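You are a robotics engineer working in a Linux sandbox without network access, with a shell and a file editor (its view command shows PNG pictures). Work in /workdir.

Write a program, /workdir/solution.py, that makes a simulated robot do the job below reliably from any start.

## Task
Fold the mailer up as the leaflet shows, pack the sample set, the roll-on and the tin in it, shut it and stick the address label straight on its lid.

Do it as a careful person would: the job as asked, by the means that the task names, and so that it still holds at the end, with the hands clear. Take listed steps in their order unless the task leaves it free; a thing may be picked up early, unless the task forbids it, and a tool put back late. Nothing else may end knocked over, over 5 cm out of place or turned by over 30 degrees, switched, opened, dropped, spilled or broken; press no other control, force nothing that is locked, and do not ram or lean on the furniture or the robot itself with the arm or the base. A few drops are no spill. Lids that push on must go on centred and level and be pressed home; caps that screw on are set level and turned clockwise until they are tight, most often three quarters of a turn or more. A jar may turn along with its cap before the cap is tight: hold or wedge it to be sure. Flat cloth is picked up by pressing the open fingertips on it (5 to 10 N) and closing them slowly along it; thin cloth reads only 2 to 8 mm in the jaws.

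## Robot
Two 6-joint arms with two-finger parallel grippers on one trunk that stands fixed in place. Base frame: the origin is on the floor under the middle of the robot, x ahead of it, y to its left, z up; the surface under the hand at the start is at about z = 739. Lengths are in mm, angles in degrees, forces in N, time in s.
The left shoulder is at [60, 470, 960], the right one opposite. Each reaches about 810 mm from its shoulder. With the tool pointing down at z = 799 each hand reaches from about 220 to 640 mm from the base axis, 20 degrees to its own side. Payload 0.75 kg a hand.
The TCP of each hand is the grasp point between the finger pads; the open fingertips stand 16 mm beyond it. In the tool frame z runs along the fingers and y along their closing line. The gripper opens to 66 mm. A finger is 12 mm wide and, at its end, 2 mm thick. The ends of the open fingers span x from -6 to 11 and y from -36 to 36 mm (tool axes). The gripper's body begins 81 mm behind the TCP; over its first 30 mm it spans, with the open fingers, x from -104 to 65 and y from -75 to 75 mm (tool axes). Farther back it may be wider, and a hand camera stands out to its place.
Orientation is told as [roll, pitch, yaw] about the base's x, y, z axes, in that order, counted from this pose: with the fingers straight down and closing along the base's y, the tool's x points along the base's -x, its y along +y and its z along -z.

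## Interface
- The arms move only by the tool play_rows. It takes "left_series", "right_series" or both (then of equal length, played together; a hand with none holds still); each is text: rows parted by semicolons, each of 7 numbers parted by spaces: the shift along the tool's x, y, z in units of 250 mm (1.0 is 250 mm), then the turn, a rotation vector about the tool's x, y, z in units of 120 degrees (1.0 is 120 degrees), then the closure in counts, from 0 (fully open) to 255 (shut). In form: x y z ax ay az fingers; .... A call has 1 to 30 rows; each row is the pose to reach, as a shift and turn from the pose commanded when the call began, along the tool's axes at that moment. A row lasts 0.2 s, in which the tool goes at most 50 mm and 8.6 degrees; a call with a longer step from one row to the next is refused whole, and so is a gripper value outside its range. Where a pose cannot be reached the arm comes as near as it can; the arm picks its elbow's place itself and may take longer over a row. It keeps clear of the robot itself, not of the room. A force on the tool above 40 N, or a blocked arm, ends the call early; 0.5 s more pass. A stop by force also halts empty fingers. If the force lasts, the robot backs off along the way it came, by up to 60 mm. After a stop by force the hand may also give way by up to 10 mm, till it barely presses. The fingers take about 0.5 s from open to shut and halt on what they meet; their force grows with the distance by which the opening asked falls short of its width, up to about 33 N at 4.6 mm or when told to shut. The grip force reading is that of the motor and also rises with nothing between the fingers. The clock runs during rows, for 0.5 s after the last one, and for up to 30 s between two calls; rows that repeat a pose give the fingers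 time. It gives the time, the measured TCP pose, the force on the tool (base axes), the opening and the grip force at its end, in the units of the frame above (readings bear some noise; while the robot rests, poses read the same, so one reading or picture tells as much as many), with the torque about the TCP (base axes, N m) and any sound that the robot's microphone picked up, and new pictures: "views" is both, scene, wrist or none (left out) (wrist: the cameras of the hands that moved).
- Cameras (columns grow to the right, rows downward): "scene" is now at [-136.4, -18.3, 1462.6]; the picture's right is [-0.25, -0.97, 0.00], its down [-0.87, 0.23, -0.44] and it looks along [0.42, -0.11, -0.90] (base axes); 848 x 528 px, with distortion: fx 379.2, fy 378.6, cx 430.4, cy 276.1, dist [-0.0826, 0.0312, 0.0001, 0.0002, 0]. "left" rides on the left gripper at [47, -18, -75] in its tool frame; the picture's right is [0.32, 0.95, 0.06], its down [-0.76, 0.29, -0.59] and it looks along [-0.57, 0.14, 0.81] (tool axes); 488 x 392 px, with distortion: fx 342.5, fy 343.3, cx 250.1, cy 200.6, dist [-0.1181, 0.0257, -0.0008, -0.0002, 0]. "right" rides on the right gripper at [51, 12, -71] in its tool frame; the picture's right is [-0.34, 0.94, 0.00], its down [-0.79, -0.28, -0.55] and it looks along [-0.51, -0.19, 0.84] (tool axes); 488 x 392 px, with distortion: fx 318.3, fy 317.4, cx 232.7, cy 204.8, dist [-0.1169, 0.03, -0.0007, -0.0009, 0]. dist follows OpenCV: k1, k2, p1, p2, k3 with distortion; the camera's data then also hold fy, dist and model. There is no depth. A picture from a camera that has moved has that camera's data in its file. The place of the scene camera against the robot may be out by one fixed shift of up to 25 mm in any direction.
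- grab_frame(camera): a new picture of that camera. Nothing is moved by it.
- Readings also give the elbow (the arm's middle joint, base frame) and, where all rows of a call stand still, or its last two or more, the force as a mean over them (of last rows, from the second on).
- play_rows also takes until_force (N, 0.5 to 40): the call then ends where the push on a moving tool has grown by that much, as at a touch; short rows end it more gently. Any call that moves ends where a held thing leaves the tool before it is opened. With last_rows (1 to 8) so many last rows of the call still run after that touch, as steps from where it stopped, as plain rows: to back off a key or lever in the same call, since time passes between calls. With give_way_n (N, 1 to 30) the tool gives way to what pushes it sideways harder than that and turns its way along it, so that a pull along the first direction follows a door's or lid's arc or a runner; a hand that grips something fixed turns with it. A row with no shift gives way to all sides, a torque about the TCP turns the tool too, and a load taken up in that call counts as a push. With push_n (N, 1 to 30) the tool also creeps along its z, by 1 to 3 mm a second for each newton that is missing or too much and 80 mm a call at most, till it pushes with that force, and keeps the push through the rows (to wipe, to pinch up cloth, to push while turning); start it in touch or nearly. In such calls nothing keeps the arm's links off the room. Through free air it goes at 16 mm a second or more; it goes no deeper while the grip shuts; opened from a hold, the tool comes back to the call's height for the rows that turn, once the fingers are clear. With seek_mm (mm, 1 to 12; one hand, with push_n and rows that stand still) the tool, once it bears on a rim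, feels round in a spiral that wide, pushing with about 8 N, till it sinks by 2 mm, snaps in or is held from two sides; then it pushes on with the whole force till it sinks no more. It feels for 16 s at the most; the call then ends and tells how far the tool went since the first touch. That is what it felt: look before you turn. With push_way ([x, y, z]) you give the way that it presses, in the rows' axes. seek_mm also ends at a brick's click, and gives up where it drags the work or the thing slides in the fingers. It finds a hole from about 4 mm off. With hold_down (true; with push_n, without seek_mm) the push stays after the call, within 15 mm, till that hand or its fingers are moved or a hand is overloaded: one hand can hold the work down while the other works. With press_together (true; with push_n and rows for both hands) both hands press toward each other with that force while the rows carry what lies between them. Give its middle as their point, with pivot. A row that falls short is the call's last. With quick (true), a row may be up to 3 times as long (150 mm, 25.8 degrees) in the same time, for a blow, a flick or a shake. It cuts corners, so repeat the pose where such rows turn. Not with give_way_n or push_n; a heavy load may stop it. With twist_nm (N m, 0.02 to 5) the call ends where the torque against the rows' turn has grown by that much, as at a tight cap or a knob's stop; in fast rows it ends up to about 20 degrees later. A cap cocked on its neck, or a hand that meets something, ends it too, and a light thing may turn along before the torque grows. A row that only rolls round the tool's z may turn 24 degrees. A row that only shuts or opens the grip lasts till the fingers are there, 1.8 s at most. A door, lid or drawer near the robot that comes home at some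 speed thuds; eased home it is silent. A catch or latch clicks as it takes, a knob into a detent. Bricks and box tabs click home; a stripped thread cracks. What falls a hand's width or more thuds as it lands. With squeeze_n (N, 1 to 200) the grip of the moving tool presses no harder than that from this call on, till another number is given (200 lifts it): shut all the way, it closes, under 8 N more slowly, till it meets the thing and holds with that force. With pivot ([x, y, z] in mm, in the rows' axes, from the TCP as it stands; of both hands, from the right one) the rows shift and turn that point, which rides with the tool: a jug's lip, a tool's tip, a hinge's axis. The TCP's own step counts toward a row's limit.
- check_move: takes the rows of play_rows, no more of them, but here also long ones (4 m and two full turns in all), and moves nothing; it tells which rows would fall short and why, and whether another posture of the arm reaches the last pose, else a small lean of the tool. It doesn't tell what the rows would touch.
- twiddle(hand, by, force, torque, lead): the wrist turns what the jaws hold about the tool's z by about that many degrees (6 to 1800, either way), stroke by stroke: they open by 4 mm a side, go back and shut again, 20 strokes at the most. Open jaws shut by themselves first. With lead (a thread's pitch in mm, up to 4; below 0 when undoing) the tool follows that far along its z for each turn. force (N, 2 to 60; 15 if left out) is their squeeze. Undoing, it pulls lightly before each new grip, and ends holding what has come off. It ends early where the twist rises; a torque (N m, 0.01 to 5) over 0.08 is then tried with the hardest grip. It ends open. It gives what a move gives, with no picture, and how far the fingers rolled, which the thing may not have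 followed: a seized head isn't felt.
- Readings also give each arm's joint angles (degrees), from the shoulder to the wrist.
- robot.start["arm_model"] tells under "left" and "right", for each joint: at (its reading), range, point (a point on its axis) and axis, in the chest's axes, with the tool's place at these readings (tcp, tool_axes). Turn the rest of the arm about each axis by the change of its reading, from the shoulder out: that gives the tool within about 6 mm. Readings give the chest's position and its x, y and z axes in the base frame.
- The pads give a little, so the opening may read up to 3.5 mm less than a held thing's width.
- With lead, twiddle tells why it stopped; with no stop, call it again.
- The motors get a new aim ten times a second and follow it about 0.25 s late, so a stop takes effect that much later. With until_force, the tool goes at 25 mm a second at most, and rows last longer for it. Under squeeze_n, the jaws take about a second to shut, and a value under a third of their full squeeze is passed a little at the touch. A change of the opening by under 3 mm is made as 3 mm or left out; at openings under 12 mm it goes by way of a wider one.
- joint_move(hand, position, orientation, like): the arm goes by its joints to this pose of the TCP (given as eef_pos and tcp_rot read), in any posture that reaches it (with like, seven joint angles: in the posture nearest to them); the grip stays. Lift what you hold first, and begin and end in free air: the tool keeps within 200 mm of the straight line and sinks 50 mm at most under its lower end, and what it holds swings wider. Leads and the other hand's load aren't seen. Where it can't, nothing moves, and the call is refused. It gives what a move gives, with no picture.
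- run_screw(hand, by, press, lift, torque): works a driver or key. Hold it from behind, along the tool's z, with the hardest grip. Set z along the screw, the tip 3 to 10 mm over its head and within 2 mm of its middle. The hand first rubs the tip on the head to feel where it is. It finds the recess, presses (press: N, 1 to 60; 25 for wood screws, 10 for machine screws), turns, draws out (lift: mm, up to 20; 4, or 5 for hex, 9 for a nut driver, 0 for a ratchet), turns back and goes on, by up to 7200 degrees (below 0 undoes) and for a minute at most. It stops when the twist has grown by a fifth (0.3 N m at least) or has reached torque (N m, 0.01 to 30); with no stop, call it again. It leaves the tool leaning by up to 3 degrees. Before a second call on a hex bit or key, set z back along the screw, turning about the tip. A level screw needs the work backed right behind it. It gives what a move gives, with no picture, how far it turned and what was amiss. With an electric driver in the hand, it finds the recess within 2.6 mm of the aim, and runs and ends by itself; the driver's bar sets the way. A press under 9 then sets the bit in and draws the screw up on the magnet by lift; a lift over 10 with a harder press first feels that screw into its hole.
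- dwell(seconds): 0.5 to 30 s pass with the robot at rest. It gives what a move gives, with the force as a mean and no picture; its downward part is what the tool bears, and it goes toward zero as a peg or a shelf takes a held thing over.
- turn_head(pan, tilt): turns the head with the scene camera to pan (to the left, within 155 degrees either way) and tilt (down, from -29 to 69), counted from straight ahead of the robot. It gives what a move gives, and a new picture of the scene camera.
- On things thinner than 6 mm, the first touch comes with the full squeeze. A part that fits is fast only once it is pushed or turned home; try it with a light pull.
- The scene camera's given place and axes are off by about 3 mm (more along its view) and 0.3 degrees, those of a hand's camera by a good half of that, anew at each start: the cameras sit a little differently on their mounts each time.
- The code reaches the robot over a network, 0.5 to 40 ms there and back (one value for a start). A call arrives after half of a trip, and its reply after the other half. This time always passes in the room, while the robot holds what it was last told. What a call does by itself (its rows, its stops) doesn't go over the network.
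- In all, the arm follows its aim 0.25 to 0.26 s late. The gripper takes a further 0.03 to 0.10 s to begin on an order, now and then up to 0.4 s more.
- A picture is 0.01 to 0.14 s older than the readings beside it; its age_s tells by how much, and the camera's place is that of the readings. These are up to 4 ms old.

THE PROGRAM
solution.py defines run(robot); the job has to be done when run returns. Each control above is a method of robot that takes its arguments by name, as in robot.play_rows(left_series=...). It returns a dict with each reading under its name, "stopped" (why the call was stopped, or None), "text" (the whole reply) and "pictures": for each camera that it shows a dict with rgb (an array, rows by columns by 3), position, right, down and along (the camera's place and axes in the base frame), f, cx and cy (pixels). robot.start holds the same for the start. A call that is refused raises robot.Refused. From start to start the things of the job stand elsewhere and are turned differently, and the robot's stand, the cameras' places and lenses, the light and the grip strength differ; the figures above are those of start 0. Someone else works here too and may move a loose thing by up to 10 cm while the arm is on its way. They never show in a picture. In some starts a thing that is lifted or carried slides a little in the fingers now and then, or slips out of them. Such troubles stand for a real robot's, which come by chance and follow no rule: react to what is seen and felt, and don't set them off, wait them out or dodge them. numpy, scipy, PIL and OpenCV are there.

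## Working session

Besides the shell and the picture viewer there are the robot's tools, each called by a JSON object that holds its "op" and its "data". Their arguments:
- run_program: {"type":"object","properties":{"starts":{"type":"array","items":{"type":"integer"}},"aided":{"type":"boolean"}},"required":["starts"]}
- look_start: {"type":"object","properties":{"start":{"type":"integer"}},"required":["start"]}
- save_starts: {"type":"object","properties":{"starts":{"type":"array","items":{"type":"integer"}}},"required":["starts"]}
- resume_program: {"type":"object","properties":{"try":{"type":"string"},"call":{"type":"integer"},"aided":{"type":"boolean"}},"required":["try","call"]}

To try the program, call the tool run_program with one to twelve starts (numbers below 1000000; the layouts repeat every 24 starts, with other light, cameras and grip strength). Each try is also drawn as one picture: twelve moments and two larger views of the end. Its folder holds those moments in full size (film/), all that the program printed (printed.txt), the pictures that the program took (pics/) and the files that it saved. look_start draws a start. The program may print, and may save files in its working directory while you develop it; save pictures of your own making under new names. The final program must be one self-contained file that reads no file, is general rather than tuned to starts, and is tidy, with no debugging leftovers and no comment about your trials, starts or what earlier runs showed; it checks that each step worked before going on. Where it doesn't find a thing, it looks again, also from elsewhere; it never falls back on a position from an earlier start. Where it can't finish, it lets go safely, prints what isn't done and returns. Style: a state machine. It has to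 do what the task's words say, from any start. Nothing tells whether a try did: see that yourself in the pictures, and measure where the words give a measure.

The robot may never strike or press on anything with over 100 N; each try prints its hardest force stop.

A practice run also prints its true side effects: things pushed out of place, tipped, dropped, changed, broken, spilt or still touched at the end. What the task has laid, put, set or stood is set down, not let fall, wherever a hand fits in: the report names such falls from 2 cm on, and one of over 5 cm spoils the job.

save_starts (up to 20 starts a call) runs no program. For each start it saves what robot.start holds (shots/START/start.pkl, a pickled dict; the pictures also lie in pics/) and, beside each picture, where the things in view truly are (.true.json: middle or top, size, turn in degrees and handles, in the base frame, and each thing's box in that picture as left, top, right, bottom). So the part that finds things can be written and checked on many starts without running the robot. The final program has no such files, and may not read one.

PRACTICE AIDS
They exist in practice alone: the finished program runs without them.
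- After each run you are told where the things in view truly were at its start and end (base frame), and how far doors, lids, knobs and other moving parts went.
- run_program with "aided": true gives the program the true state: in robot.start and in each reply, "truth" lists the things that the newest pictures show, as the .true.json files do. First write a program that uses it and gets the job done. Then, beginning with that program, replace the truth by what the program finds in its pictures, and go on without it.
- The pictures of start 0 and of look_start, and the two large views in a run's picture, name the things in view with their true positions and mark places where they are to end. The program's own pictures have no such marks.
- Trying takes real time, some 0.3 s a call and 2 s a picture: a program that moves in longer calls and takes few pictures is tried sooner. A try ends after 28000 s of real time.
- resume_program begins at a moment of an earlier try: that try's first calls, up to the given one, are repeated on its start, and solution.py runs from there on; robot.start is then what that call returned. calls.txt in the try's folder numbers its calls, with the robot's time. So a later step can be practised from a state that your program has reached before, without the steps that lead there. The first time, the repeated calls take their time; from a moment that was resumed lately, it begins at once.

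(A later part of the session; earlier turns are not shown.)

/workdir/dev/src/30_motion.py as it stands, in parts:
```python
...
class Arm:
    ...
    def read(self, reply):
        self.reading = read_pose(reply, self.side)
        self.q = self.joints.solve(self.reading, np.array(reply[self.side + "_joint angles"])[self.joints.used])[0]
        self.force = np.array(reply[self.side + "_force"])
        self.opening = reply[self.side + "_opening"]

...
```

{"op": "run_program", "data": {"starts": [0,4,5,7,8,9,10,11], "aided": true}}

```text
start 0: the program ran to its end; ended at 1049 s after 639 calls; force stops 0; side effects: none; picture: runs/062_start0/film.png
truly, at the start (base frame, mm): mailer middle [309.0, -64.0, 741.0], turned -104.0 degrees; sample set middle [464.0, 198.0, 747.0], turned 57.0 degrees; mailer inside top [313.0, -65.0, 742.0], turned -104.0 degrees; roll-on middle [317.0, 266.0, 748.0], turned -45.0 degrees; tin middle [563.0, 298.0, 747.0], turned 45.0 degrees; address label middle [395.0, -345.0, 815.0], turned -109.0 degrees; mailer left inner wall middle [359.0, 141.0, 741.0], turned to 0.0 degrees (shut 90.0, open 0.0); mailer left wall top middle [350.0, 104.0, 741.0], turned to 0.0 degrees (shut 90.0, open 0.0); mailer back wall middle [401.0, -86.0, 741.0], turned to -0.0 degrees (shut 90.0, open 0.0); mailer right back ear middle [370.0, -204.0, 741.0], turned to 0.0 degrees (shut 90.0, open 0.0); mailer right outer wall middle [277.0, -194.0, 741.0], turned to -0.0 degrees (shut 90.0, open 0.0); mailer left outer wall middle [341.0, 66.0, 741.0], turned to -0.0 degrees (shut 90.0, open 0.0); mailer right wall top middle [268.0, -232.0, 741.0], turned to 0.0 degrees (shut 90.0, open 0.0); mailer front wall middle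 [217.0, -41.0, 741.0], turned to 0.0 degrees (shut 90.0, open 0.0); mailer lid middle [491.0, -108.0, 741.0], turned to -0.0 degrees (shut 90.0, open 0.0); mailer left back ear middle [428.0, 32.0, 741.0], turned to 0.0 degrees (shut 90.0, open 0.0)
truly, at the end (base frame, mm): address label middle [388.0, -31.0, 811.0], turned -91.0 degrees; label feeder middle [436.0, -359.0, 777.0], turned -109.0 degrees; mailer left wall top middle [385.0, 84.0, 812.0], turned to 93.1 degrees (shut 90.0, open 0.0); mailer right wall top middle [384.0, -107.0, 812.0], turned to 92.9 degrees (shut 90.0, open 0.0); mailer right outer wall middle [384.0, -110.0, 777.0], turned to 89.6 degrees (shut 90.0, open 0.0); mailer left outer wall middle [385.0, 87.0, 777.0], turned to 89.6 degrees (shut 90.0, open 0.0); mailer right inner wall middle [384.0, -103.0, 777.0], turned to 86.5 degrees (shut 90.0, open 0.0); mailer left inner wall middle [385.0, 80.0, 776.0], turned to 86.4 degrees (shut 90.0, open 0.0); mailer lid middle [385.0, -12.0, 809.0], turned to 91.3 degrees (shut 90.0, open 0.0); mailer front wall middle [325.0, -11.0, 776.0], turned to 89.4 degrees (shut 90.0, open 0.0); mailer tuck flap middle [328.0, -11.0, 775.0], turned to 88.3 degrees (shut 90.0, open 0.0); mailer back wall middle [443.0, -12.0, 776.0], turned to 91.0 degrees (shut 90.0, open 0.0); face cloth middle [332.0, -625.0, 765.0], its own corners [[304.0, -567.0, 744.0], [364.0, -664.0, 747.0], [397.0, -727.0, 744.0], [369.0, -579.0, 776.0]], 23% lying open
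truly, parts that move: mailer left inner wall turns from 90 (shut) to 0 (open) degrees: 0 at the start, 0 to 110 on the way, 86.4 at the end; mailer left wall top turns from 90 (shut) to 0 (open) degrees: 0 at the start, 0 to 94.2 on the way, 93.1 at the end; mailer back wall turns from 90 (shut) to 0 (open) degrees: -0 at the start, -0 to 91.1 on the way, 91 at the end; mailer right back ear turns from 90 (shut) to 0 (open) degrees: 0 at the start, 0 to 152.5 on the way, 89.5 at the end; mailer right outer wall turns from 90 (shut) to 0 (open) degrees: -0 at the start, -0.1 to 90.3 on the way, 89.6 at the end; mailer left outer wall turns from 90 (shut) to 0 (open) degrees: -0 at the start, -0 to 90.4 on the way, 89.6 at the end; mailer right wall top turns from 90 (shut) to 0 (open) degrees: 0 at the start, 0 to 94.1 on the way, 92.9 at the end; mailer front wall turns from 90 (shut) to 0 (open) degrees: 0 at the start, 0 to 147.9 on the way, 89.4 at the end

start 4: the program ran to its end; ended at 866 s after 524 calls; force stops 0; side effects: wj roll on was dropped, not set down; roll-on was let fall 6 cm into its place; picture: runs/062_start4/film.png
truly, at the start (base frame, mm): mailer middle [293.0, -57.0, 733.0], turned -77.0 degrees; sample set middle [572.0, 235.0, 739.0], turned 12.0 degrees; mailer inside top [297.0, -56.0, 734.0], turned -77.0 degrees; roll-on middle [450.0, 205.0, 739.0], turned -68.0 degrees; tin middle [287.0, 223.0, 739.0], turned -86.0 degrees; address label middle [467.0, -390.0, 807.0], turned -63.0 degrees; mailer right back ear middle [410.0, -155.0, 733.0], turned to 0.0 degrees (shut 90.0, open 0.0); mailer right outer wall middle [322.0, -187.0, 733.0], turned to -0.0 degrees (shut 90.0, open 0.0); mailer right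 wall top middle [331.0, -225.0, 733.0], turned to 0.0 degrees (shut 90.0, open 0.0); mailer right inner wall middle [339.0, -263.0, 733.0], turned to 0.0 degrees (shut 90.0, open 0.0); mailer right lid wing middle [501.0, -127.0, 733.0], turned to 0.0 degrees (shut 90.0, open 0.0); mailer back wall middle [386.0, -36.0, 733.0], turned to -0.0 degrees (shut 90.0, open 0.0); mailer right front ear middle [229.0, -195.0, 733.0], turned to -0.0 degrees (shut 90.0, open 0.0); mailer lid middle [476.0, -16.0, 733.0], turned to -0.0 degrees (shut 90.0, open 0.0); mailer left back ear middle [358.0, 82.0, 733.0], turned to 0.0 degrees (shut 90.0, open 0.0); mailer front wall middle [201.0, -77.0, 733.0], turned to 0.0 degrees (shut 90.0, open 0.0)
truly, at the end (base frame, mm): mailer middle [387.0, -6.0, 733.0], turned -89.0 degrees; sample set middle [388.0, 43.0, 742.0], turned 0.0 degrees; mailer inside top [391.0, -6.0, 734.0], turned -89.0 degrees; roll-on middle [387.0, 34.0, 758.0], turned 0.0 degrees; tin middle [226.0, 266.0, 739.0], turned -61.0 degrees; address label middle [467.0, -390.0, 807.0], turned -63.0 degrees; mailer left lid wing middle [446.0, 108.0, 862.0], turned to 0.4 degrees (shut 90.0, open 0.0); mailer right lid wing middle [449.0, -119.0, 861.0], turned to 1.2 degrees (shut 90.0, open 0.0); mailer left wall top middle [386.0, 89.0, 804.0], turned to 93.8 degrees (shut 90.0, open 0.0); mailer right wall top middle [388.0, -101.0, 804.0], turned to 93.4 degrees (shut 90.0, open 0.0); label feeder middle [506.0, -371.0, 769.0], turned -63.0 degrees; mailer left outer wall middle [386.0, 93.0, 769.0], turned to 89.6 degrees (shut 90.0, open 0.0); mailer right outer wall middle [389.0, -105.0, 769.0], turned to 89.6 degrees (shut 90.0, open 0.0);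 mailer left inner wall middle [386.0, 85.0, 769.0], turned to 85.6 degrees (shut 90.0, open 0.0); mailer right inner wall middle [388.0, -97.0, 769.0], turned to 86.0 degrees (shut 90.0, open 0.0); mailer right back ear middle [421.0, -101.0, 767.0], turned to 89.5 degrees (shut 90.0, open 0.0)
truly, parts that move: mailer right back ear turns from 90 (shut) to 0 (open) degrees: 0 at the start, 0 to 144.9 on the way, 89.5 at the end; mailer right outer wall turns from 90 (shut) to 0 (open) degrees: -0 at the start, -0 to 90.3 on the way, 89.6 at the end; mailer right wall top turns from 90 (shut) to 0 (open) degrees: 0 at the start, 0 to 97.6 on the way, 93.4 at the end; mailer right inner wall turns from 90 (shut) to 0 (open) degrees: 0 at the start, 0 to 109.9 on the way, 86 at the end; mailer right lid wing turns from 90 (shut) to 0 (open) degrees: 0 at the start, -0.4 to 1.3 on the way, 1.2 at the end; mailer back wall turns from 90 (shut) to 0 (open) degrees: -0 at the start, -0 to 91 on the way, 89.5 at the end; mailer right front ear turns from 90 (shut) to 0 (open) degrees: -0 at the start, -22.6 to 146.9 on the way, 89.5 at the end; mailer lid turns from 90 (shut) to 0 (open) degrees: -0 at the start, -0.9 to 0.6 on the way, -0.2 at the end

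start 5: the program ran to its end; ended at 1162 s after 736 calls; force stops 0; side effects: none; picture: runs/062_start5/film.png
truly, at the start (base frame, mm): mailer middle [307.0, 11.0, 747.0], turned -60.0 degrees; sample set middle [546.0, 281.0, 753.0], turned 144.0 degrees; mailer inside top [311.0, 13.0, 748.0], turned -60.0 degrees; roll-on middle [366.0, 305.0, 753.0], turned 157.0 degrees; tin middle [291.0, 273.0, 754.0], turned -108.0 degrees; address label middle [414.0, -347.0, 820.0], turned -95.0 degrees; mailer left lid wing middle [413.0, 202.0, 747.0], turned to 0.0 degrees (shut 90.0, open 0.0); mailer left back ear middle [328.0, 162.0, 747.0], turned to 0.0 degrees (shut 90.0, open 0.0); mailer front wall middle [226.0, -36.0, 747.0], turned to 0.0 degrees (shut 90.0, open 0.0); mailer right front ear middle [287.0, -141.0, 747.0], turned to -0.0 degrees (shut 90.0, open 0.0); mailer right outer wall middle [374.0, -106.0, 747.0], turned to -0.0 degrees (shut 90.0, open 0.0); mailer lid middle [470.0, 104.0, 747.0], turned to -0.0 degrees (shut 90.0, open 0.0); mailer tuck flap middle [547.0, 148.0, 747.0], turned to -0.0 degrees (shut 90.0, open 0.0); mailer left inner wall middle [202.0, 194.0, 747.0], turned to 0.0 degrees (shut 90.0, open 0.0); mailer left wall top middle [221.0, 160.0, 747.0], turned to 0.0 degrees (shut 90.0, open 0.0); mailer right wall top middle [394.0, -139.0, 747.0], turned to 0.0 degrees (shut 90.0, open 0.0)
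truly, at the end (base frame, mm): address label middle [369.0, -28.0, 817.0], turned -91.0 degrees; label feeder middle [457.0, -351.0, 783.0], turned -95.0 degrees; mailer left wall top middle [368.0, 84.0, 817.0], turned to 93.2 degrees (shut 90.0, open 0.0); mailer right wall top middle [364.0, -106.0, 817.0], turned to 92.8 degrees (shut 90.0, open 0.0); mailer left outer wall middle [368.0, 87.0, 782.0], turned to 89.6 degrees (shut 90.0, open 0.0); mailer right outer wall middle [364.0, -110.0, 782.0], turned to 89.6 degrees (shut 90.0, open 0.0); mailer left inner wall middle [368.0, 80.0, 782.0], turned to 86.2 degrees (shut 90.0, open 0.0); mailer right inner wall middle [364.0, -103.0, 782.0], turned to 86.6 degrees (shut 90.0, open 0.0); mailer lid middle [366.0, -11.0, 815.0], turned to 91.3 degrees (shut 90.0, open 0.0); mailer front wall middle [307.0, -10.0, 782.0], turned to 89.3 degrees (shut 90.0, open 0.0); mailer tuck flap middle [310.0, -10.0, 781.0], turned to 88.3 degrees (shut 90.0, open 0.0); mailer back wall middle [424.0, -12.0, 782.0], turned to 91.0 degrees (shut 90.0, open 0.0); face cloth middle [353.0, -653.0, 771.0], its own corners [[322.0, -596.0, 750.0], [387.0, -690.0, 752.0], [424.0, -752.0, 750.0], [388.0, -605.0, 781.0]], 23% lying open
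truly, parts that move: mailer left lid wing turns from 90 (shut) to 0 (open) degrees: 0 at the start, -0.5 to 153.7 on the way, 89.6 at the end; mailer left back ear turns from 90 (shut) to 0 (open) degrees: 0 at the start, 0 to 146.7 on the way, 89.5 at the end; mailer front wall turns from 90 (shut) to 0 (open) degrees: 0 at the start, 0 to 148.3 on the way, 89.3 at the end; mailer right front ear turns from 90 (shut) to 0 (open) degrees: -0 at the start, -27.8 to 143.9 on the way, 89.5 at the end; mailer right outer wall turns from 90 (shut) to 0 (open) degrees: -0 at the start, -0.1 to 90.3 on the way, 89.6 at the end; mailer lid turns from 90 (shut) to 0 (open) degrees: -0 at the start, -0.8 to 91.4 on the way, 91.3 at the end; mailer tuck flap turns from 90 (shut) to 0 (open) degrees: -0 at the start, -0 to 105.3 on the way, 88.3 at the end; mailer left inner wall turns from 90 (shut) to 0 (open) degrees: 0 at the start, 0 to 110.7 on the way, 86.2 at the end

start 7: the program ran to its end; ended at 1104 s after 648 calls; force stops 0; side effects: none; picture: runs/062_start7/film.png
truly, at the start (base frame, mm): mailer middle [302.0, -187.0, 735.0], turned -69.0 degrees; sample set middle [472.0, 148.0, 741.0], turned 94.0 degrees; mailer inside top [306.0, -185.0, 736.0], turned -69.0 degrees; roll-on middle [600.0, 120.0, 741.0], turned 126.0 degrees; tin middle [365.0, 51.0, 741.0], turned -89.0 degrees; address label middle [470.0, -496.0, 808.0], turned -65.0 degrees; mailer right outer wall middle [349.0, -312.0, 735.0], turned to -0.0 degrees (shut 90.0, open 0.0); mailer left inner wall middle [228.0, 11.0, 735.0], turned to 0.0 degrees (shut 90.0, open 0.0); mailer right back ear middle [432.0, -267.0, 735.0], turned to 0.0 degrees (shut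 90.0, open 0.0); mailer left wall top middle [241.0, -25.0, 735.0], turned to 0.0 degrees (shut 90.0, open 0.0); mailer back wall middle [391.0, -153.0, 735.0], turned to -0.0 degrees (shut 90.0, open 0.0); mailer right wall top middle [363.0, -348.0, 735.0], turned to 0.0 degrees (shut 90.0, open 0.0); mailer left back ear middle [346.0, -40.0, 735.0], turned to 0.0 degrees (shut 90.0, open 0.0); mailer right front ear middle [258.0, -333.0, 735.0], turned to -0.0 degrees (shut 90.0, open 0.0); mailer left outer wall middle [255.0, -61.0, 735.0], turned to -0.0 degrees (shut 90.0, open 0.0); mailer front wall middle [214.0, -220.0, 735.0], turned to 0.0 degrees (shut 90.0, open 0.0)
truly, at the end (base frame, mm): address label middle [371.0, -25.0, 805.0], turned -90.0 degrees; mailer right wall top middle [368.0, -104.0, 805.0], turned to 93.0 degrees (shut 90.0, open 0.0); mailer left wall top middle [369.0, 86.0, 805.0], turned to 92.6 degrees (shut 90.0, open 0.0); mailer right outer wall middle [368.0, -108.0, 770.0], turned to 89.6 degrees (shut 90.0, open 0.0); mailer left outer wall middle [369.0, 89.0, 770.0], turned to 89.6 degrees (shut 90.0, open 0.0); mailer right lid wing middle [370.0, -96.0, 777.0], turned to 90.8 degrees (shut 90.0, open 0.0); mailer right inner wall middle [368.0, -101.0, 770.0], turned to 86.4 degrees (shut 90.0, open 0.0); mailer left inner wall middle [369.0, 82.0, 770.0], turned to 86.9 degrees (shut 90.0, open 0.0); label feeder middle [509.0, -478.0, 771.0], turned -65.0 degrees; mailer lid middle [369.0, -9.0, 803.0], turned to 91.2 degrees (shut 90.0, open 0.0); mailer front wall middle [309.0, -9.0, 770.0], turned to 89.3 degrees (shut 90.0, open 0.0); mailer tuck flap middle [312.0, -9.0, 769.0], turned to 88.4 degrees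 (shut 90.0, open 0.0); mailer back wall middle [427.0, -9.0, 770.0], turned to 91.1 degrees (shut 90.0, open 0.0); mailer leaflet middle [746.0, -136.0, 866.0], turned -95.0 degrees
truly, parts that move: mailer right outer wall turns from 90 (shut) to 0 (open) degrees: -0 at the start, -0.1 to 90.2 on the way, 89.6 at the end; mailer left inner wall turns from 90 (shut) to 0 (open) degrees: 0 at the start, 0 to 110.8 on the way, 86.9 at the end; mailer right back ear turns from 90 (shut) to 0 (open) degrees: 0 at the start, 0 to 147.2 on the way, 89.5 at the end; mailer left wall top turns from 90 (shut) to 0 (open) degrees: 0 at the start, 0 to 93.5 on the way, 92.6 at the end; mailer back wall turns from 90 (shut) to 0 (open) degrees: -0 at the start, -0 to 91.1 on the way, 91.1 at the end; mailer right wall top turns from 90 (shut) to 0 (open) degrees: 0 at the start, 0 to 94.6 on the way, 93 at the end; mailer left back ear turns from 90 (shut) to 0 (open) degrees: 0 at the start, 0 to 147 on the way, 89.5 at the end; mailer right front ear turns from 90 (shut) to 0 (open) degrees: -0 at the start, -26 to 145.9 on the way, 89.5 at the end

start 8: the program ran to its end; ended at 1063 s after 643 calls; force stops 0; side effects: none; picture: runs/062_start8/film.png
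truly, at the start (base frame, mm): mailer middle [284.0, -26.0, 748.0], turned -94.0 degrees; sample set middle [412.0, 245.0, 755.0], turned 113.0 degrees; mailer inside top [288.0, -26.0, 750.0], turned -94.0 degrees; roll-on middle [555.0, 265.0, 755.0], turned -30.0 degrees; tin middle [284.0, 275.0, 755.0], turned 27.0 degrees; address label middle [416.0, -389.0, 822.0], turned -81.0 degrees; mailer right back ear middle [367.0, -154.0, 748.0], turned to 0.0 degrees (shut 90.0, open 0.0); mailer back wall middle [378.0, -33.0, 748.0], turned to -0.0 degrees (shut 90.0, open 0.0); mailer right outer wall middle [274.0, -160.0, 748.0], turned to -0.0 degrees (shut 90.0, open 0.0); mailer right wall top middle [271.0, -198.0, 748.0], turned to 0.0 degrees (shut 90.0, open 0.0); mailer right lid wing middle [462.0, -153.0, 748.0], turned to 0.0 degrees (shut 90.0, open 0.0); mailer left wall top middle [297.0, 146.0, 748.0], turned to 0.0 degrees (shut 90.0, open 0.0); mailer left inner wall middle [300.0, 185.0, 748.0], turned to 0.0 degrees (shut 90.0, open 0.0); mailer left outer wall middle [294.0, 108.0, 748.0], turned to -0.0 degrees (shut 90.0, open 0.0); mailer lid middle [471.0, -40.0, 748.0], turned to -0.0 degrees (shut 90.0, open 0.0); mailer right inner wall middle [268.0, -236.0, 748.0], turned to 0.0 degrees (shut 90.0, open 0.0)
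truly, at the end (base frame, mm): address label middle [391.0, -32.0, 819.0], turned -89.0 degrees; label feeder middle [459.0, -383.0, 784.0], turned -81.0 degrees; mailer right wall top middle [388.0, -110.0, 819.0], turned to 93.1 degrees (shut 90.0, open 0.0); mailer left wall top middle [387.0, 80.0, 819.0], turned to 93.0 degrees (shut 90.0, open 0.0); mailer right outer wall middle [388.0, -113.0, 784.0], turned to 89.6 degrees (shut 90.0, open 0.0); mailer left outer wall middle [387.0, 84.0, 784.0], turned to 89.6 degrees (shut 90.0, open 0.0); mailer right inner wall middle [388.0, -106.0, 784.0], turned to 86.3 degrees (shut 90.0, open 0.0); mailer left inner wall middle [387.0, 76.0, 784.0], turned to 86.4 degrees (shut 90.0, open 0.0); mailer lid middle [388.0, -15.0, 817.0], turned to 91.4 degrees (shut 90.0, open 0.0); mailer front wall middle [328.0, -15.0, 783.0], turned to 89.4 degrees (shut 90.0, open 0.0); mailer tuck flap middle [331.0, -15.0, 782.0], turned to 88.2 degrees (shut 90.0, open 0.0); mailer back wall middle [446.0, -14.0, 784.0], turned to 90.9 degrees (shut 90.0, open 0.0); face cloth middle [270.0, -636.0, 773.0], its own corners [[249.0, -575.0, 751.0], [298.0, -678.0, 754.0], [323.0, -745.0, 752.0], [313.0, -594.0, 783.0]], 23% lying open
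truly, parts that move: mailer right back ear turns from 90 (shut) to 0 (open) degrees: 0 at the start, 0 to 145.2 on the way, 89.5 at the end; mailer back wall turns from 90 (shut) to 0 (open) degrees: -0 at the start, -0 to 91.1 on the way, 90.9 at the end; mailer right outer wall turns from 90 (shut) to 0 (open) degrees: -0 at the start, -0.1 to 90.3 on the way, 89.6 at the end; mailer right wall top turns from 90 (shut) to 0 (open) degrees: 0 at the start, 0 to 94.3 on the way, 93.1 at the end; mailer right lid wing turns from 90 (shut) to 0 (open) degrees: 0 at the start, 0 to 157.7 on the way, 93.7 at the end; mailer left wall top turns from 90 (shut) to 0 (open) degrees: 0 at the start, 0 to 94.1 on the way, 93 at the end; mailer left inner wall turns from 90 (shut) to 0 (open) degrees: 0 at the start, 0 to 110.2 on the way, 86.4 at the end; mailer left outer wall turns from 90 (shut) to 0 (open) degrees: -0 at the start, -0 to 90.3 on the way, 89.6 at the end

start 9: the program ran to its end; ended at 733 s after 436 calls; force stops 0; side effects: none; picture: runs/062_start9/film.png
truly, at the start (base frame, mm): mailer middle [262.0, -52.0, 732.0], turned -126.0 degrees; sample set middle [572.0, 109.0, 739.0], turned 55.0 degrees; mailer inside top [265.0, -54.0, 734.0], turned -126.0 degrees; roll-on middle [447.0, 184.0, 739.0], turned -39.0 degrees; tin middle [259.0, 183.0, 739.0], turned 109.0 degrees; address label middle [542.0, -378.0, 806.0], turned -79.0 degrees; mailer back wall middle [339.0, -108.0, 732.0], turned to -0.0 degrees (shut 90.0, open 0.0); mailer left inner wall middle [387.0, 119.0, 732.0], turned to 0.0 degrees (shut 90.0, open 0.0); mailer lid middle [413.0, -163.0, 732.0], turned to -0.0 degrees (shut 90.0, open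 0.0); mailer right back ear middle [266.0, -205.0, 732.0], turned to 0.0 degrees (shut 90.0, open 0.0); mailer left wall top middle [364.0, 88.0, 732.0], turned to 0.0 degrees (shut 90.0, open 0.0); mailer left back ear middle [409.0, -9.0, 732.0], turned to 0.0 degrees (shut 90.0, open 0.0); mailer right lid wing middle [346.0, -254.0, 732.0], turned to 0.0 degrees (shut 90.0, open 0.0); mailer left outer wall middle [341.0, 56.0, 732.0], turned to -0.0 degrees (shut 90.0, open 0.0); mailer right outer wall middle [183.0, -160.0, 732.0], turned to -0.0 degrees (shut 90.0, open 0.0); mailer left front ear middle [259.0, 101.0, 732.0], turned to -0.0 degrees (shut 90.0, open 0.0)
truly, at the end (base frame, mm): mailer middle [362.0, -27.0, 732.0], turned -79.0 degrees; sample set middle [572.0, 109.0, 739.0], turned 55.0 degrees; mailer inside top [366.0, -27.0, 734.0], turned -79.0 degrees; roll-on middle [511.0, 243.0, 739.0], turned 125.0 degrees; tin middle [603.0, 240.0, 739.0], turned -161.0 degrees; address label middle [542.0, -378.0, 806.0], turned -79.0 degrees; mailer right wall top middle [388.0, -169.0, 791.0], turned to 27.0 degrees (shut 90.0, open 0.0); mailer right inner wall middle [383.0, -139.0, 810.0], turned to 75.7 degrees (shut 90.0, open 0.0); mailer right outer wall middle [384.0, -146.0, 760.0], turned to 50.7 degrees (shut 90.0, open 0.0); mailer right front ear middle [345.0, -129.0, 768.0], turned to 86.1 degrees (shut 90.0, open 0.0); mailer left inner wall middle [323.0, 180.0, 733.0], turned to -0.0 degrees (shut 90.0, open 0.0); mailer left lid wing middle [487.0, 111.0, 824.0], turned to 1.4 degrees (shut 90.0, open 0.0); mailer left wall top middle [330.0, 142.0, 732.0], turned to 0.3 degrees (shut 90.0, open 0.0); mailer right back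 ear middle [443.0, -112.0, 775.0], turned to 82.1 degrees (shut 90.0, open 0.0); mailer left back ear middle [416.0, 105.0, 762.0], turned to 15.4 degrees (shut 90.0, open 0.0); mailer right lid wing middle [529.0, -112.0, 824.0], turned to 0.3 degrees (shut 90.0, open 0.0)
truly, parts that move: mailer back wall turns from 90 (shut) to 0 (open) degrees: -0 at the start, -0 to 91.3 on the way, 45.2 at the end; mailer left inner wall turns from 90 (shut) to 0 (open) degrees: 0 at the start, 0 to 0 on the way, -0 at the end; mailer lid turns from 90 (shut) to 0 (open) degrees: -0 at the start, -0.8 to 0.7 on the way, 0.3 at the end; mailer right back ear turns from 90 (shut) to 0 (open) degrees: 0 at the start, 0 to 150 on the way, 82.1 at the end; mailer left wall top turns from 90 (shut) to 0 (open) degrees: 0 at the start, 0 to 0.4 on the way, 0.3 at the end; mailer left back ear turns from 90 (shut) to 0 (open) degrees: 0 at the start, 0 to 50.1 on the way, 15.4 at the end; mailer right lid wing turns from 90 (shut) to 0 (open) degrees: 0 at the start, -2.8 to 0.3 on the way, 0.3 at the end; mailer left outer wall turns from 90 (shut) to 0 (open) degrees: -0 at the start, -0 to 2.5 on the way, 0 at the end

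start 10: the program ran to its end; ended at 1077 s after 662 calls; force stops 0; side effects: none; picture: runs/062_start10/film.png
truly, at the start (base frame, mm): mailer middle [261.0, -97.0, 733.0], turned -75.0 degrees; sample set middle [447.0, 176.0, 740.0], turned -167.0 degrees; mailer inside top [265.0, -96.0, 735.0], turned -75.0 degrees; roll-on middle [577.0, 78.0, 739.0], turned 128.0 degrees; tin middle [378.0, 246.0, 739.0], turned -71.0 degrees; address label middle [574.0, -323.0, 807.0], turned -93.0 degrees; mailer left lid wing middle [413.0, 61.0, 733.0], turned to 0.0 degrees (shut 90.0, open 0.0); mailer left back ear middle [320.0, 44.0, 733.0], turned to 0.0 degrees (shut 90.0, open 0.0); mailer right back ear middle [383.0, -190.0, 733.0], turned to 0.0 degrees (shut 90.0, open 0.0); mailer left inner wall middle [206.0, 107.0, 733.0], turned to 0.0 degrees (shut 90.0, open 0.0); mailer left wall top middle [216.0, 70.0, 733.0], turned to 0.0 degrees (shut 90.0, open 0.0); mailer right wall top middle [307.0, -264.0, 733.0], turned to 0.0 degrees (shut 90.0, open 0.0); mailer right lid wing middle [472.0, -158.0, 733.0], turned to 0.0 degrees (shut 90.0, open 0.0); mailer right inner wall middle [317.0, -301.0, 733.0], turned to 0.0 degrees (shut 90.0, open 0.0); mailer right outer wall middle [296.0, -226.0, 733.0], turned to -0.0 degrees (shut 90.0, open 0.0); mailer left outer wall middle [226.0, 32.0, 733.0], turned to -0.0 degrees (shut 90.0, open 0.0)
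truly, at the end (base frame, mm): address label middle [378.0, -25.0, 804.0], turned -91.0 degrees; mailer right wall top middle [374.0, -105.0, 804.0], turned to 93.5 degrees (shut 90.0, open 0.0); mailer left wall top middle [377.0, 85.0, 804.0], turned to 93.4 degrees (shut 90.0, open 0.0); mailer right outer wall middle [374.0, -109.0, 769.0], turned to 89.6 degrees (shut 90.0, open 0.0); mailer left outer wall middle [377.0, 88.0, 769.0], turned to 89.6 degrees (shut 90.0, open 0.0); mailer right inner wall middle [374.0, -102.0, 769.0], turned to 85.9 degrees (shut 90.0, open 0.0); mailer left inner wall middle [377.0, 81.0, 769.0], turned to 86.0 degrees (shut 90.0, open 0.0); mailer lid middle [376.0, -10.0, 802.0], turned to 91.3 degrees (shut 90.0, open 0.0); label feeder middle [616.0, -325.0, 769.0], turned -92.0 degrees; mailer front wall middle [316.0, -10.0, 769.0], turned to 89.3 degrees (shut 90.0, open 0.0); mailer tuck flap middle [319.0, -10.0, 768.0], turned to 88.4 degrees (shut 90.0, open 0.0); mailer back wall middle [434.0, -11.0, 769.0], turned to 91.0 degrees (shut 90.0, open 0.0); face cloth middle [370.0, -667.0, 758.0], its own corners [[340.0, -609.0, 737.0], [404.0, -704.0, 739.0], [439.0, -767.0, 737.0], [406.0, -619.0, 768.0]], 23% lying open
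truly, parts that move: mailer left lid wing turns from 90 (shut) to 0 (open) degrees: 0 at the start, -0.6 to 154 on the way, 91.4 at the end; mailer left back ear turns from 90 (shut) to 0 (open) degrees: 0 at the start, 0 to 148.3 on the way, 89.5 at the end; mailer right back ear turns from 90 (shut) to 0 (open) degrees: 0 at the start, 0 to 148.1 on the way, 89.5 at the end; mailer left inner wall turns from 90 (shut) to 0 (open) degrees: 0 at the start, 0 to 110.1 on the way, 86 at the end; mailer left wall top turns from 90 (shut) to 0 (open) degrees: 0 at the start, 0 to 96.7 on the way, 93.4 at the end; mailer right wall top turns from 90 (shut) to 0 (open) degrees: 0 at the start, 0 to 94.9 on the way, 93.5 at the end; mailer right lid wing turns from 90 (shut) to 0 (open) degrees: 0 at the start, 0 to 154.9 on the way, 90.4 at the end; mailer right inner wall turns from 90 (shut) to 0 (open) degrees: 0 at the start, 0 to 110.9 on the way, 85.9 at the end

start 11: the program ran to its end; ended at 1207 s after 729 calls; force stops 0; side effects: none; picture: runs/062_start11/film.png
truly, at the start (base frame, mm): mailer middle [297.0, -207.0, 741.0], turned -68.0 degrees; sample set middle [500.0, 32.0, 748.0], turned -92.0 degrees; mailer inside top [300.0, -205.0, 743.0], turned -68.0 degrees; roll-on middle [367.0, 103.0, 748.0], turned -45.0 degrees; tin middle [517.0, 150.0, 748.0], turned 43.0 degrees; address label middle [570.0, -426.0, 815.0], turned -94.0 degrees; mailer right back ear middle [429.0, -284.0, 741.0], turned to 0.0 degrees (shut 90.0, open 0.0); mailer right outer wall middle [347.0, -331.0, 741.0], turned to -0.0 degrees (shut 90.0, open 0.0); mailer back wall middle [384.0, -171.0, 741.0], turned to -0.0 degrees (shut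 90.0, open 0.0); mailer right wall top middle [362.0, -367.0, 741.0], turned to 0.0 degrees (shut 90.0, open 0.0); mailer right lid wing middle [513.0, -241.0, 741.0], turned to 0.0 degrees (shut 90.0, open 0.0); mailer right inner wall middle [376.0, -402.0, 741.0], turned to 0.0 degrees (shut 90.0, open 0.0); mailer lid middle [470.0, -136.0, 741.0], turned to -0.0 degrees (shut 90.0, open 0.0); mailer right front ear middle [256.0, -354.0, 741.0], turned to -0.0 degrees (shut 90.0, open 0.0); mailer left inner wall middle [217.0, -11.0, 741.0], turned to 0.0 degrees (shut 90.0, open 0.0); mailer left wall top middle [231.0, -46.0, 741.0], turned to 0.0 degrees (shut 90.0, open 0.0)
truly, at the end (base frame, mm): address label middle [390.0, -31.0, 812.0], turned -89.0 degrees; mailer right wall top middle [386.0, -108.0, 812.0], turned to 92.3 degrees (shut 90.0, open 0.0); mailer left wall top middle [386.0, 82.0, 812.0], turned to 93.2 degrees (shut 90.0, open 0.0); mailer right outer wall middle [386.0, -112.0, 777.0], turned to 89.6 degrees (shut 90.0, open 0.0); mailer left outer wall middle [386.0, 86.0, 777.0], turned to 89.6 degrees (shut 90.0, open 0.0); mailer right inner wall middle [386.0, -104.0, 777.0], turned to 87.2 degrees (shut 90.0, open 0.0); mailer left inner wall middle [386.0, 78.0, 777.0], turned to 86.2 degrees (shut 90.0, open 0.0); mailer lid middle [386.0, -13.0, 810.0], turned to 91.3 degrees (shut 90.0, open 0.0); mailer front wall middle [327.0, -13.0, 776.0], turned to 89.3 degrees (shut 90.0, open 0.0); mailer tuck flap middle [330.0, -13.0, 775.0], turned to 88.4 degrees (shut 90.0, open 0.0); mailer back wall middle [444.0, -13.0, 777.0], turned to 91.0 degrees (shut 90.0, open 0.0); label feeder middle [613.0, -429.0, 777.0],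 turned -94.0 degrees; mailer leaflet middle [759.0, -140.0, 872.0], turned -93.0 degrees
truly, parts that move: mailer right back ear turns from 90 (shut) to 0 (open) degrees: 0 at the start, 0 to 147.3 on the way, 89.5 at the end; mailer right outer wall turns from 90 (shut) to 0 (open) degrees: -0 at the start, -0.1 to 90.3 on the way, 89.6 at the end; mailer back wall turns from 90 (shut) to 0 (open) degrees: -0 at the start, -0 to 91.1 on the way, 91 at the end; mailer right wall top turns from 90 (shut) to 0 (open) degrees: 0 at the start, 0 to 94.2 on the way, 92.3 at the end; mailer right lid wing turns from 90 (shut) to 0 (open) degrees: 0 at the start, 0 to 154 on the way, 89.2 at the end; mailer right inner wall turns from 90 (shut) to 0 (open) degrees: 0 at the start, 0 to 110.1 on the way, 87.2 at the end; mailer lid turns from 90 (shut) to 0 (open) degrees: -0 at the start, -1 to 91.3 on the way, 91.3 at the end; mailer right front ear turns from 90 (shut) to 0 (open) degrees: -0 at the start, -27.8 to 145.2 on the way, 89.5 at the end
```

```bash
cd /workdir/dev; ./ov ../runs/062*/out.txt | sed 's/[0-9]* [A-Z_]*;\([0-9]\)/\1/g; s/[0-9]* [A-Z_]*;\([0-9]\)/\1/g; s/[0-9]* [A-Z_]*;\([0-9]\)/\1/g; s/[0-9]* [A-Z_]*;\([0-9]\)/\1/g; s/[0-9]*\([0-9]\{3\}\) /\1 /g'; ./fin 062
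```

```text
== ../runs/062_start0/out.txt
626 SMOOTH_LABEL;END State.DONE;
== ../runs/062_start10/out.txt
649 SMOOTH_LABEL;END State.DONE;
== ../runs/062_start11/out.txt
132 LAY_OUT;LAY_OUT: the tin is not between the fingers;716 SMOOTH_LABEL;END State.DONE;
== ../runs/062_start4/out.txt
413 PACK;PACK: the tin is not between the fingers;429 PACK;PACK: the move was stopped: stopped in row 4 (left hand): the held thing left the tool; the commanded pose is now the measured one;505 PACK;PACK: the tin lies where it cannot be grasped;Not done: packing the goods, shutting the lid, sticking the label on;END State.GIVE_UP;
== ../runs/062_start5/out.txt
493 PACK;PACK: the tin is not between the fingers;723 SMOOTH_LABEL;END State.DONE;
== ../runs/062_start7/out.txt
635 SMOOTH_LABEL;END State.DONE;
== ../runs/062_start8/out.txt
447 PACK;PACK: the left arm does not reach [389. -58.  27.];629 SMOOTH_LABEL;END State.DONE;
== ../runs/062_start9/out.txt
892 LAY_OUT;LAY_OUT: the roll-on is not between the fingers;322 ROLL_RIGHT_SIDE;ROLL_RIGHT_SIDE: the right tabs have not clicked in;368 ROLL_RIGHT_SIDE;ROLL_RIGHT_SIDE: the right tabs have not clicked in;398 ROLL_RIGHT_SIDE;ROLL_RIGHT_SIDE: the right tabs have not clicked in;Not done: folding the mailer, packing the goods, shutting the lid, sticking the label on;END State.GIVE_UP;
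062_start0 (382 -15 y0) lwt:93 liw:86 riw:86 s(-1,1,10 y0 t0) r(-3,53,12 y0 t0) t(8,-50,10 y49 t0) a(2,-18,72 y-1 t2) thuds 0 stops 0
062_start4 (377 -5 y1) lid:-0 tf:-0 lwt:94 liw:86 llw:0 rwt:93 riw:86 rlw:1 s(2,49,10 y-1 t0) r(1,40,26 y-1 t0) t(-156,275,8 y-62 t0) a(73,-385,76 y26 t0) thuds 1 stops 0
062_start5 (368 -10 y-1) lwt:93 liw:86 riw:87 s(0,-53,10 y4 t0) r(-1,1,10 y0 t0) t(1,54,12 y74 t0) a(2,-19,72 y0 t2) thuds 0 stops 0
062_start7 (369 -10 y0) liw:87 llw:94 riw:86 s(-1,-50,10 y0 t0) r(0,3,10 y0 t0) t(2,54,10 y-69 t0) a(1,-15,72 y0 t2) thuds 0 stops 0
062_start8 (386 -15 y1) liw:86 rwt:93 riw:86 rlw:94 s(-3,48,12 y-3 t0) r(-2,-26,12 y-1 t0) t(4,-19,28 y62 t0) a(3,-17,72 y0 t2) thuds 0 stops 0
062_start9 (365 -29 y11) fw:87 bw:45 lid:0 tf:-0 low:0 lwt:0 liw:-0 lfe:-9 lbe:15 llw:1 row:51 rwt:27 riw:76 rfe:86 rbe:82 rlw:0 s(232,93,8 y44 t0) r(198,237,8 y-66 t0) t(288,216,8 y8 t0) a(110,-379,76 y0 t0) thuds 0 stops 0
062_start10 (373 -12 y-1) lwt:93 liw:86 rwt:94 riw:86 s(3,41,12 y-2 t0) r(1,-61,10 y4 t0) t(-1,-19,18 y-48 t17) a(1,-15,72 y0 t2) thuds 0 stops 0
062_start11 (384 -13 y0) lwt:93 liw:86 s(4,1,12 y1 t0) r(1,57,12 y2 t0) t(4,-58,12 y-12 t0) a(2,-18,72 y1 t2) thuds 0 stops 0
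```

```bash
cd /workdir/dev; cat > ov <<'EOF'
#!/usr/bin/env python3
import sys,re,glob
for f in sorted(glob.glob('/workdir/runs/%s*/out.txt'%sys.argv[1]),key=lambda r:int(r.split('start')[1].split('/')[0])):
    t=open(f,errors='ignore').read(); n=0; o=[]
    for m in re.finditer(r'(?m)^(?:  |## )(\d+) |([A-Z_]{4,}: .*|letting go.*|[A-Za-z]*Error.*|^END.*)',t):
        if m[1]: n=m[1]
        else: o.append('%s %s'%(n,m[2].replace('the move was stopped: ','')[:130]))
    print(f.split('/')[3],'; '.join(o))
EOF
./show 062_start4 420 505 150 | grep -v "come_over\|release:\|_scene" | sed 's/\[L lag[^]]* o\([0-9]*\)\]/o\1/' | head -64
```

```text
# 422_left tin (276 279 y0) ERR 0,-1,0
  423 719s pick_up:162 tin(264,277,8 y-58 t0) o64
  424 720s pick_up:163 tin(216,267,8 y-61 t0) o64
  425 721s pick_up:165  o46
  426 723s pick_up:166 PACK: the tin is not between the fingers
#! recover
## 429 727s PACK 
# 430 put_in_place:193 (383 -18 y1) lwt:95 liw:85 rwt:94 riw:86 ERR 1,-1,0 lwt-9 liw+9 rwt-8 riw+8
# 435_left sample set (562 236 y12) ERR -1,0,0
  436 735s pick_up:162  o66
  437 736s pick_up:163  o66
  438 738s pick_up:165 samp(562,235,8 y12 t0) o51
  439 740s pick_up:166 samp(563,235,8 y12 t0)
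  440 740s carry:176 samp(560,234,38 y11 t0) o51
  441 743s carry:176 samp(562,235,8 y11 t0) {'heard': 'thud'} (left tool) o31
  442 745s carry:180  o0PACK: the move was stopped: stopped in row 4 (left hand): the held thing left the tool; the commande
#! recover
## 445 749s PACK 
# 446 put_in_place:193 (383 -18 y1) lwt:95 liw:85 rwt:94 ERR 1,-1,0 lwt-9 liw+9 rwt-8
# 451_left sample set (562 235 y11) ERR 0,0,0
  452 756s pick_up:162  o66
  453 757s pick_up:163  o66
  454 758s pick_up:165  o52
  455 760s pick_up:166 
  456 761s carry:176 samp(560,236,40 y11 t0) o51
  457 762s carry:176 samp(561,235,136 y11 t0) o51
  458 765s carry:176 samp(330,203,134 y11 t0) o51
  459 766s carry:176 samp(331,205,134 y6 t0) o51
  460 766s carry:176 samp(330,204,134 y1 t0) o51
  461 769s carry:176 samp(372,4,112 y0 t1) o51
  462 770s carry:176 samp(384,6,98 y1 t0) o51
  463 772s carry:176 samp(384,9,16 y1 t1) o51
  464 772s carry:176 (384 -18 y1) samp(385,8,12 y0 t0) o51
  465 773s carry:186  o59
  466 776s pack:231  o0
  467 778s pack:232 (384 -13 y1) lwt:94 liw:86 samp(386,29,10 y0 t0) o0
  468 779s pack:234  o66
# 471 pack:235 (384 -13 y1) lwt:94 rwt:94 riw:86 ERR 0,-1,0 lwt-8 rwt-8 riw+8
# 473_left sample set (386 28 y0) ERR 0,-1,0
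  474 784s pack:236  o66
  475 785s pack:236  o66
## 475 785s PACK 
# 476 put_in_place:193 (384 -13 y1) lwt:94 liw:86 rwt:94 riw:86 ERR 0,-1,0 lwt-8 liw+8 rwt-8 riw+8
# 481_left roll-on (574 133 y-55) ERR 0,0,0
  482 796s pick_up:162  o46
  483 797s pick_up:163  o46
  484 799s pick_up:165  o30
  485 800s pick_up:166 roll(575,134,8 y-55 t0)
  486 801s carry:176 roll(576,134,42 y-54 t1) o30
  487 803s carry:176 roll(574,207,136 y-54 t1) o30
  488 806s carry:176 roll(334,206,134 y-55 t1) o30
  489 811s carry:176 roll(330,209,132 y153 t1) o30
  490 817s carry:176 roll(333,208,128 y1 t0) o30
  491 820s carry:176 roll(377,-38,108 y0 t0) o30
  492 820s carry:176 roll(388,-37,94 y0 t0) o30
  493 822s carry:176 roll(391,-34,16 y1 t1) o30
  494 823s carry:176 (385 -14 y1) samp(387,28,10 y0 t0) roll(391,-37,10 y1 t0) o30
  495 824s carry:186  o38
  496 826s pack:231 samp(386,30,12 y1 t0) roll(396,-12,12 y1 t1) o29
#! left pack:232 room j2 2 jump 6
  497 828s pack:232 (387 -53 y1) samp(389,-5,10 y0 t0) roll(394,-48,10 y0 t0) o29
  498 831s pack:234 samp(388,-4,10 y0 t0) roll(387,-13,26 y1 t0) o66
# 501 pack:235 (387 -53 y1) lwt:94 liw:86 rwt:94 riw:86 ERR 0,-1,0 lwt-8 liw+8 rwt-8 riw+8
# 503_left sample set 
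```

```bash
cd /workdir/dev; ./show 062_start9 322 392 160 | grep -v "latch_side:43[0-9]  \[\|^#!"
```

```text
  322 501s twist:352  [R lag -1,-1,0 F 2,4,-1 o28]
## 322 501s ROLL_RIGHT_SIDE 
  323 504s raise_side:383  q 28,-3,117,-154,-49,12
  324 505s raise_side:383  [R lag 2,-1,2 F -4,-2,1 o66]
# 327 raise_side:383 (399 39 y2)  ERR 0,-1,-1 
  328 508s raise_side:385  [R lag -3,-1,0 F 2,0,3 o66]
  329 509s raise_side:386 (398 39 y1 t3) low:2 [L lag 1,0,0 F -3,0,7 o2]
  330 511s raise_side:387 (400 43 y1 t2) lbe:8 row:7 rwt:4 riw:4 [R lag 1,-2,1 F 2,1,-3 o66]
  331 512s raise_side:388 (399 43 y1) low:1 row:10 rwt:6 riw:5 [L lag 4,5,0 F 2,4,7 o2]
  332 517s raise_side:389 fw:82 row:90 rwt:60 riw:36 rfe:90 [R lag 4,1,4 F 1,0,3 o66]
  333 526s raise_side:390 rwt:62
  334 528s raise_side:391 rwt:35 riw:19 [R lag 0,2,2 F 4,4,-2 o66]
# 337 raise_side:393 (399 43 y1) lbe:8 row:90 rwt:35 ERR 1,-1,0 
  338 534s roll_side:408 (400 43 y1) row:50 [R lag 1,1,1 F -3,-1,3 o0]
  339 539s roll_side:409 (399 43 y1) row:83 rwt:63 riw:49 rfe:93 rbe:89 [R lag 3,2,-1 F 6,-1,19 o56]
  340 547s roll_side:410 lbe:9 rwt:66 riw:56 rfe:88
  341 550s roll_side:411 (396 41 y0) low:0 row:88 rwt:58 riw:100 rfe:89 rbe:90 (left tool) [R lag -1,-1,-3 F -1,0,0 o20]
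  342 552s drag:127 (383 -15 y-1 t2) fw:85 bw:91 rwt:55 riw:102 [L lag 2,-4,7 F -4,5,5 o2] [R lag -1,-5,-7 F 4,4,0 o22]
  343 553s bear_down:305 bw:90 lbe:10 [L lag 0,0,-2 F -1,-2,4 o2]
  344 556s roll_side:416 (382 -14 y-1) bw:89 row:90 rwt:71 riw:103 rfe:90 [R lag -2,-2,-7 F -4,-4,6 o12]
# 345 roll_side:418 (382 -14 y-1) lbe:10 rwt:71 riw:103 ERR 1,-1,0 lbe-6 rwt+19 riw-38
  346 558s latch_side:427 (384 -15 y0) row:89 rwt:63 riw:94 rbe:89 [R lag 0,-1,-2 F -3,-8,4 o38]
  347 560s latch_side:428 (385 -15 y1) lbe:9 row:90 rwt:68 riw:112 rbe:90 [R lag -2,0,-5 F 6,8,0 o8]
  348 564s latch_side:429 
  349 566s latch_side:430 (388 -16 y2) lbe:8 rwt:62 riw:109 [R lag 0,0,-2 F 1,2,0 o16]
  350 567s latch_side:433 (388 -15 y1) rwt:64 riw:116 [R lag -1,-1,-1 F 4,9,-4 o9]
  351 568s latch_side:435 bw:90 rwt:66 riw:114 [R lag -1,-1,-3 F 1,2,20 o9]
  352 569s latch_side:435 rwt:67 riw:113 [R lag -1,0,-6 F 5,8,22 o9]
  353 570s latch_side:436 (388 -15 y2) rwt:64 riw:109 [R lag 0,3,0 F 1,3,0 o16]
  354 572s latch_side:433 (389 -15 y2) riw:116 [R lag -2,-1,-2 F 5,6,-4 o9]
  355 572s latch_side:435 rwt:66 riw:114 [R lag -1,-1,-8 F 4,7,14 o10]
  356 573s latch_side:435 (388 -17 y2) lbe:7 rwt:69 riw:111 [R lag -4,-3,-15 F 5,9,12 o10]
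  357 574s latch_side:436 (387 -18 y2) bw:89 rwt:65 riw:110 [R lag 0,3,0 F 2,3,-3 o16]
  358 576s latch_side:433 (391 -15 y2 t2) bw:91 lbe:8 rwt:64 riw:116 [R lag -2,-1,-4 F 5,6,-4 o9]
  359 577s latch_side:435 (390 -15 y2) bw:90 lbe:7 [R lag -1,-1,-5 F 1,2,19 o9]
  360 577s latch_side:435 rwt:66 riw:114 [R lag 0,0,-3 F 3,4,26 o9]
  361 579s latch_side:436 rwt:63 riw:110 [R lag 0,3,0 F 1,2,-4 o16]
  362 585s seat_side:441 (390 -12 y1) fw:86 bw:89 lbe:9 row:71 rwt:32 riw:84 rbe:88 [R lag 1,0,0 F 0,-7,25 o56]
  363 590s seat_side:442 rwt:31 riw:85
  364 592s seat_side:445 (390 -13 y1) row:51 rwt:37 riw:69 [R lag 0,0,1 F 0,-1,-3 o58]
# 367 seat_side:445 (390 -13 y1) lbe:9 row:51 rwt:37 riw:69 ERR 1,-1,0 rwt+49 riw+25
  368 596s seat_side:445 (390 -13 y2) lbe:8 rfe:86 [R lag 2,0,-1 F 0,2,-2 o58]ROLL_RIGHT_SIDE: the right tabs have not clicked in
## 368 596s ROLL_RIGHT_SIDE 
# 369 roll_side:155 (390 -13 y2) lbe:8 row:51 rwt:37 ERR 1,-1,-1 
  370 600s roll_side:408  [R lag -1,-2,-3 F -4,-1,2 o0]
  371 605s roll_side:409 (391 -12 y2) bw:90 lbe:9 row:74 rwt:36 riw:81 rfe:99 [R lag 1,0,-1 F 3,-5,26 o56]
  372 614s roll_side:410 (390 -12 y1) bw:89 row:75 rwt:31 riw:86 rfe:100
  373 616s roll_side:411 row:84 rwt:3 riw:116 rfe:112 rbe:89 [R lag 1,1,4 F 0,-1,5 o30]
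  374 619s roll_side:416 (392 -11 y2) row:85 rwt:-2 riw:121 rfe:111 [R lag 4,4,17 F -10,-12,26 o25]
# 375 roll_side:418 (392 -11 y2) lbe:9 row:85 rwt:-2 riw:121 rfe:111 ERR 0,-1,-1 rwt+92 riw-56 rfe-21
  376 622s latch_side:427 (393 -10 y1) fw:87 row:89 rwt:29 riw:125 rfe:90 rbe:90 [R lag 0,1,-2 F -2,-6,3 o37]
  377 624s latch_side:428 (390 -13 y2) lbe:8 row:90 rwt:57 riw:122 [R lag -2,-1,-7 F 5,7,-1 o8]
  378 628s latch_side:429 bw:90 rwt:58 riw:121
  379 630s latch_side:430 (391 -14 y2) bw:89 rwt:48 riw:123 [R lag 0,1,-2 F 1,2,-4 o16]
  380 631s latch_side:433 (391 -13 y2) bw:90 rwt:54 riw:124 [R lag 0,-1,-2 F 3,4,-1 o10]
  381 633s latch_side:435 rwt:60 riw:120 [R lag 0,-1,-2 F 1,2,23 o8]
  382 633s latch_side:435 riw:119 [R lag 0,0,0 F 1,2,30 o8]
  383 635s latch_side:436 (391 -14 y2) rwt:53 riw:118 [R lag 0,2,1 F 0,1,-4 o16]
  384 636s latch_side:433 (391 -13 y2) rwt:56 riw:123 [R lag -1,-2,-1 F 6,6,0 o9]
  385 637s latch_side:435 rwt:59 riw:120 [R lag 0,0,-1 F 2,4,21 o9]
  386 638s latch_side:435 rwt:60 riw:119 [R lag -1,0,-6 F 5,6,21 o9]
  387 639s latch_side:436 (391 -14 y2) rwt:53 [R lag -1,2,1 F 0,2,-4 o16]
  388 640s latch_side:433 rwt:54 riw:122 [R lag -1,-2,-3 F 6,6,0 o11]
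  389 641s latch_side:435 lbe:7 rwt:60 riw:120 [R lag -1,-1,-8 F 3,4,17 o9]
  390 642s latch_side:435 (391 -15 y3) riw:119 [R lag -3,-1,-13 F 6,8,16 o9]
  391 643s latch_side:436 rwt:55 [R lag 0,4,0 F 0,0,-4 o16]
  392 649s seat_side:441 (391 -12 y1) bw:89 lbe:9 row:74 rwt:26 riw:92 rfe:98 rbe:88 [R lag 0,0,-2 F 2,-8,26 o57]
```

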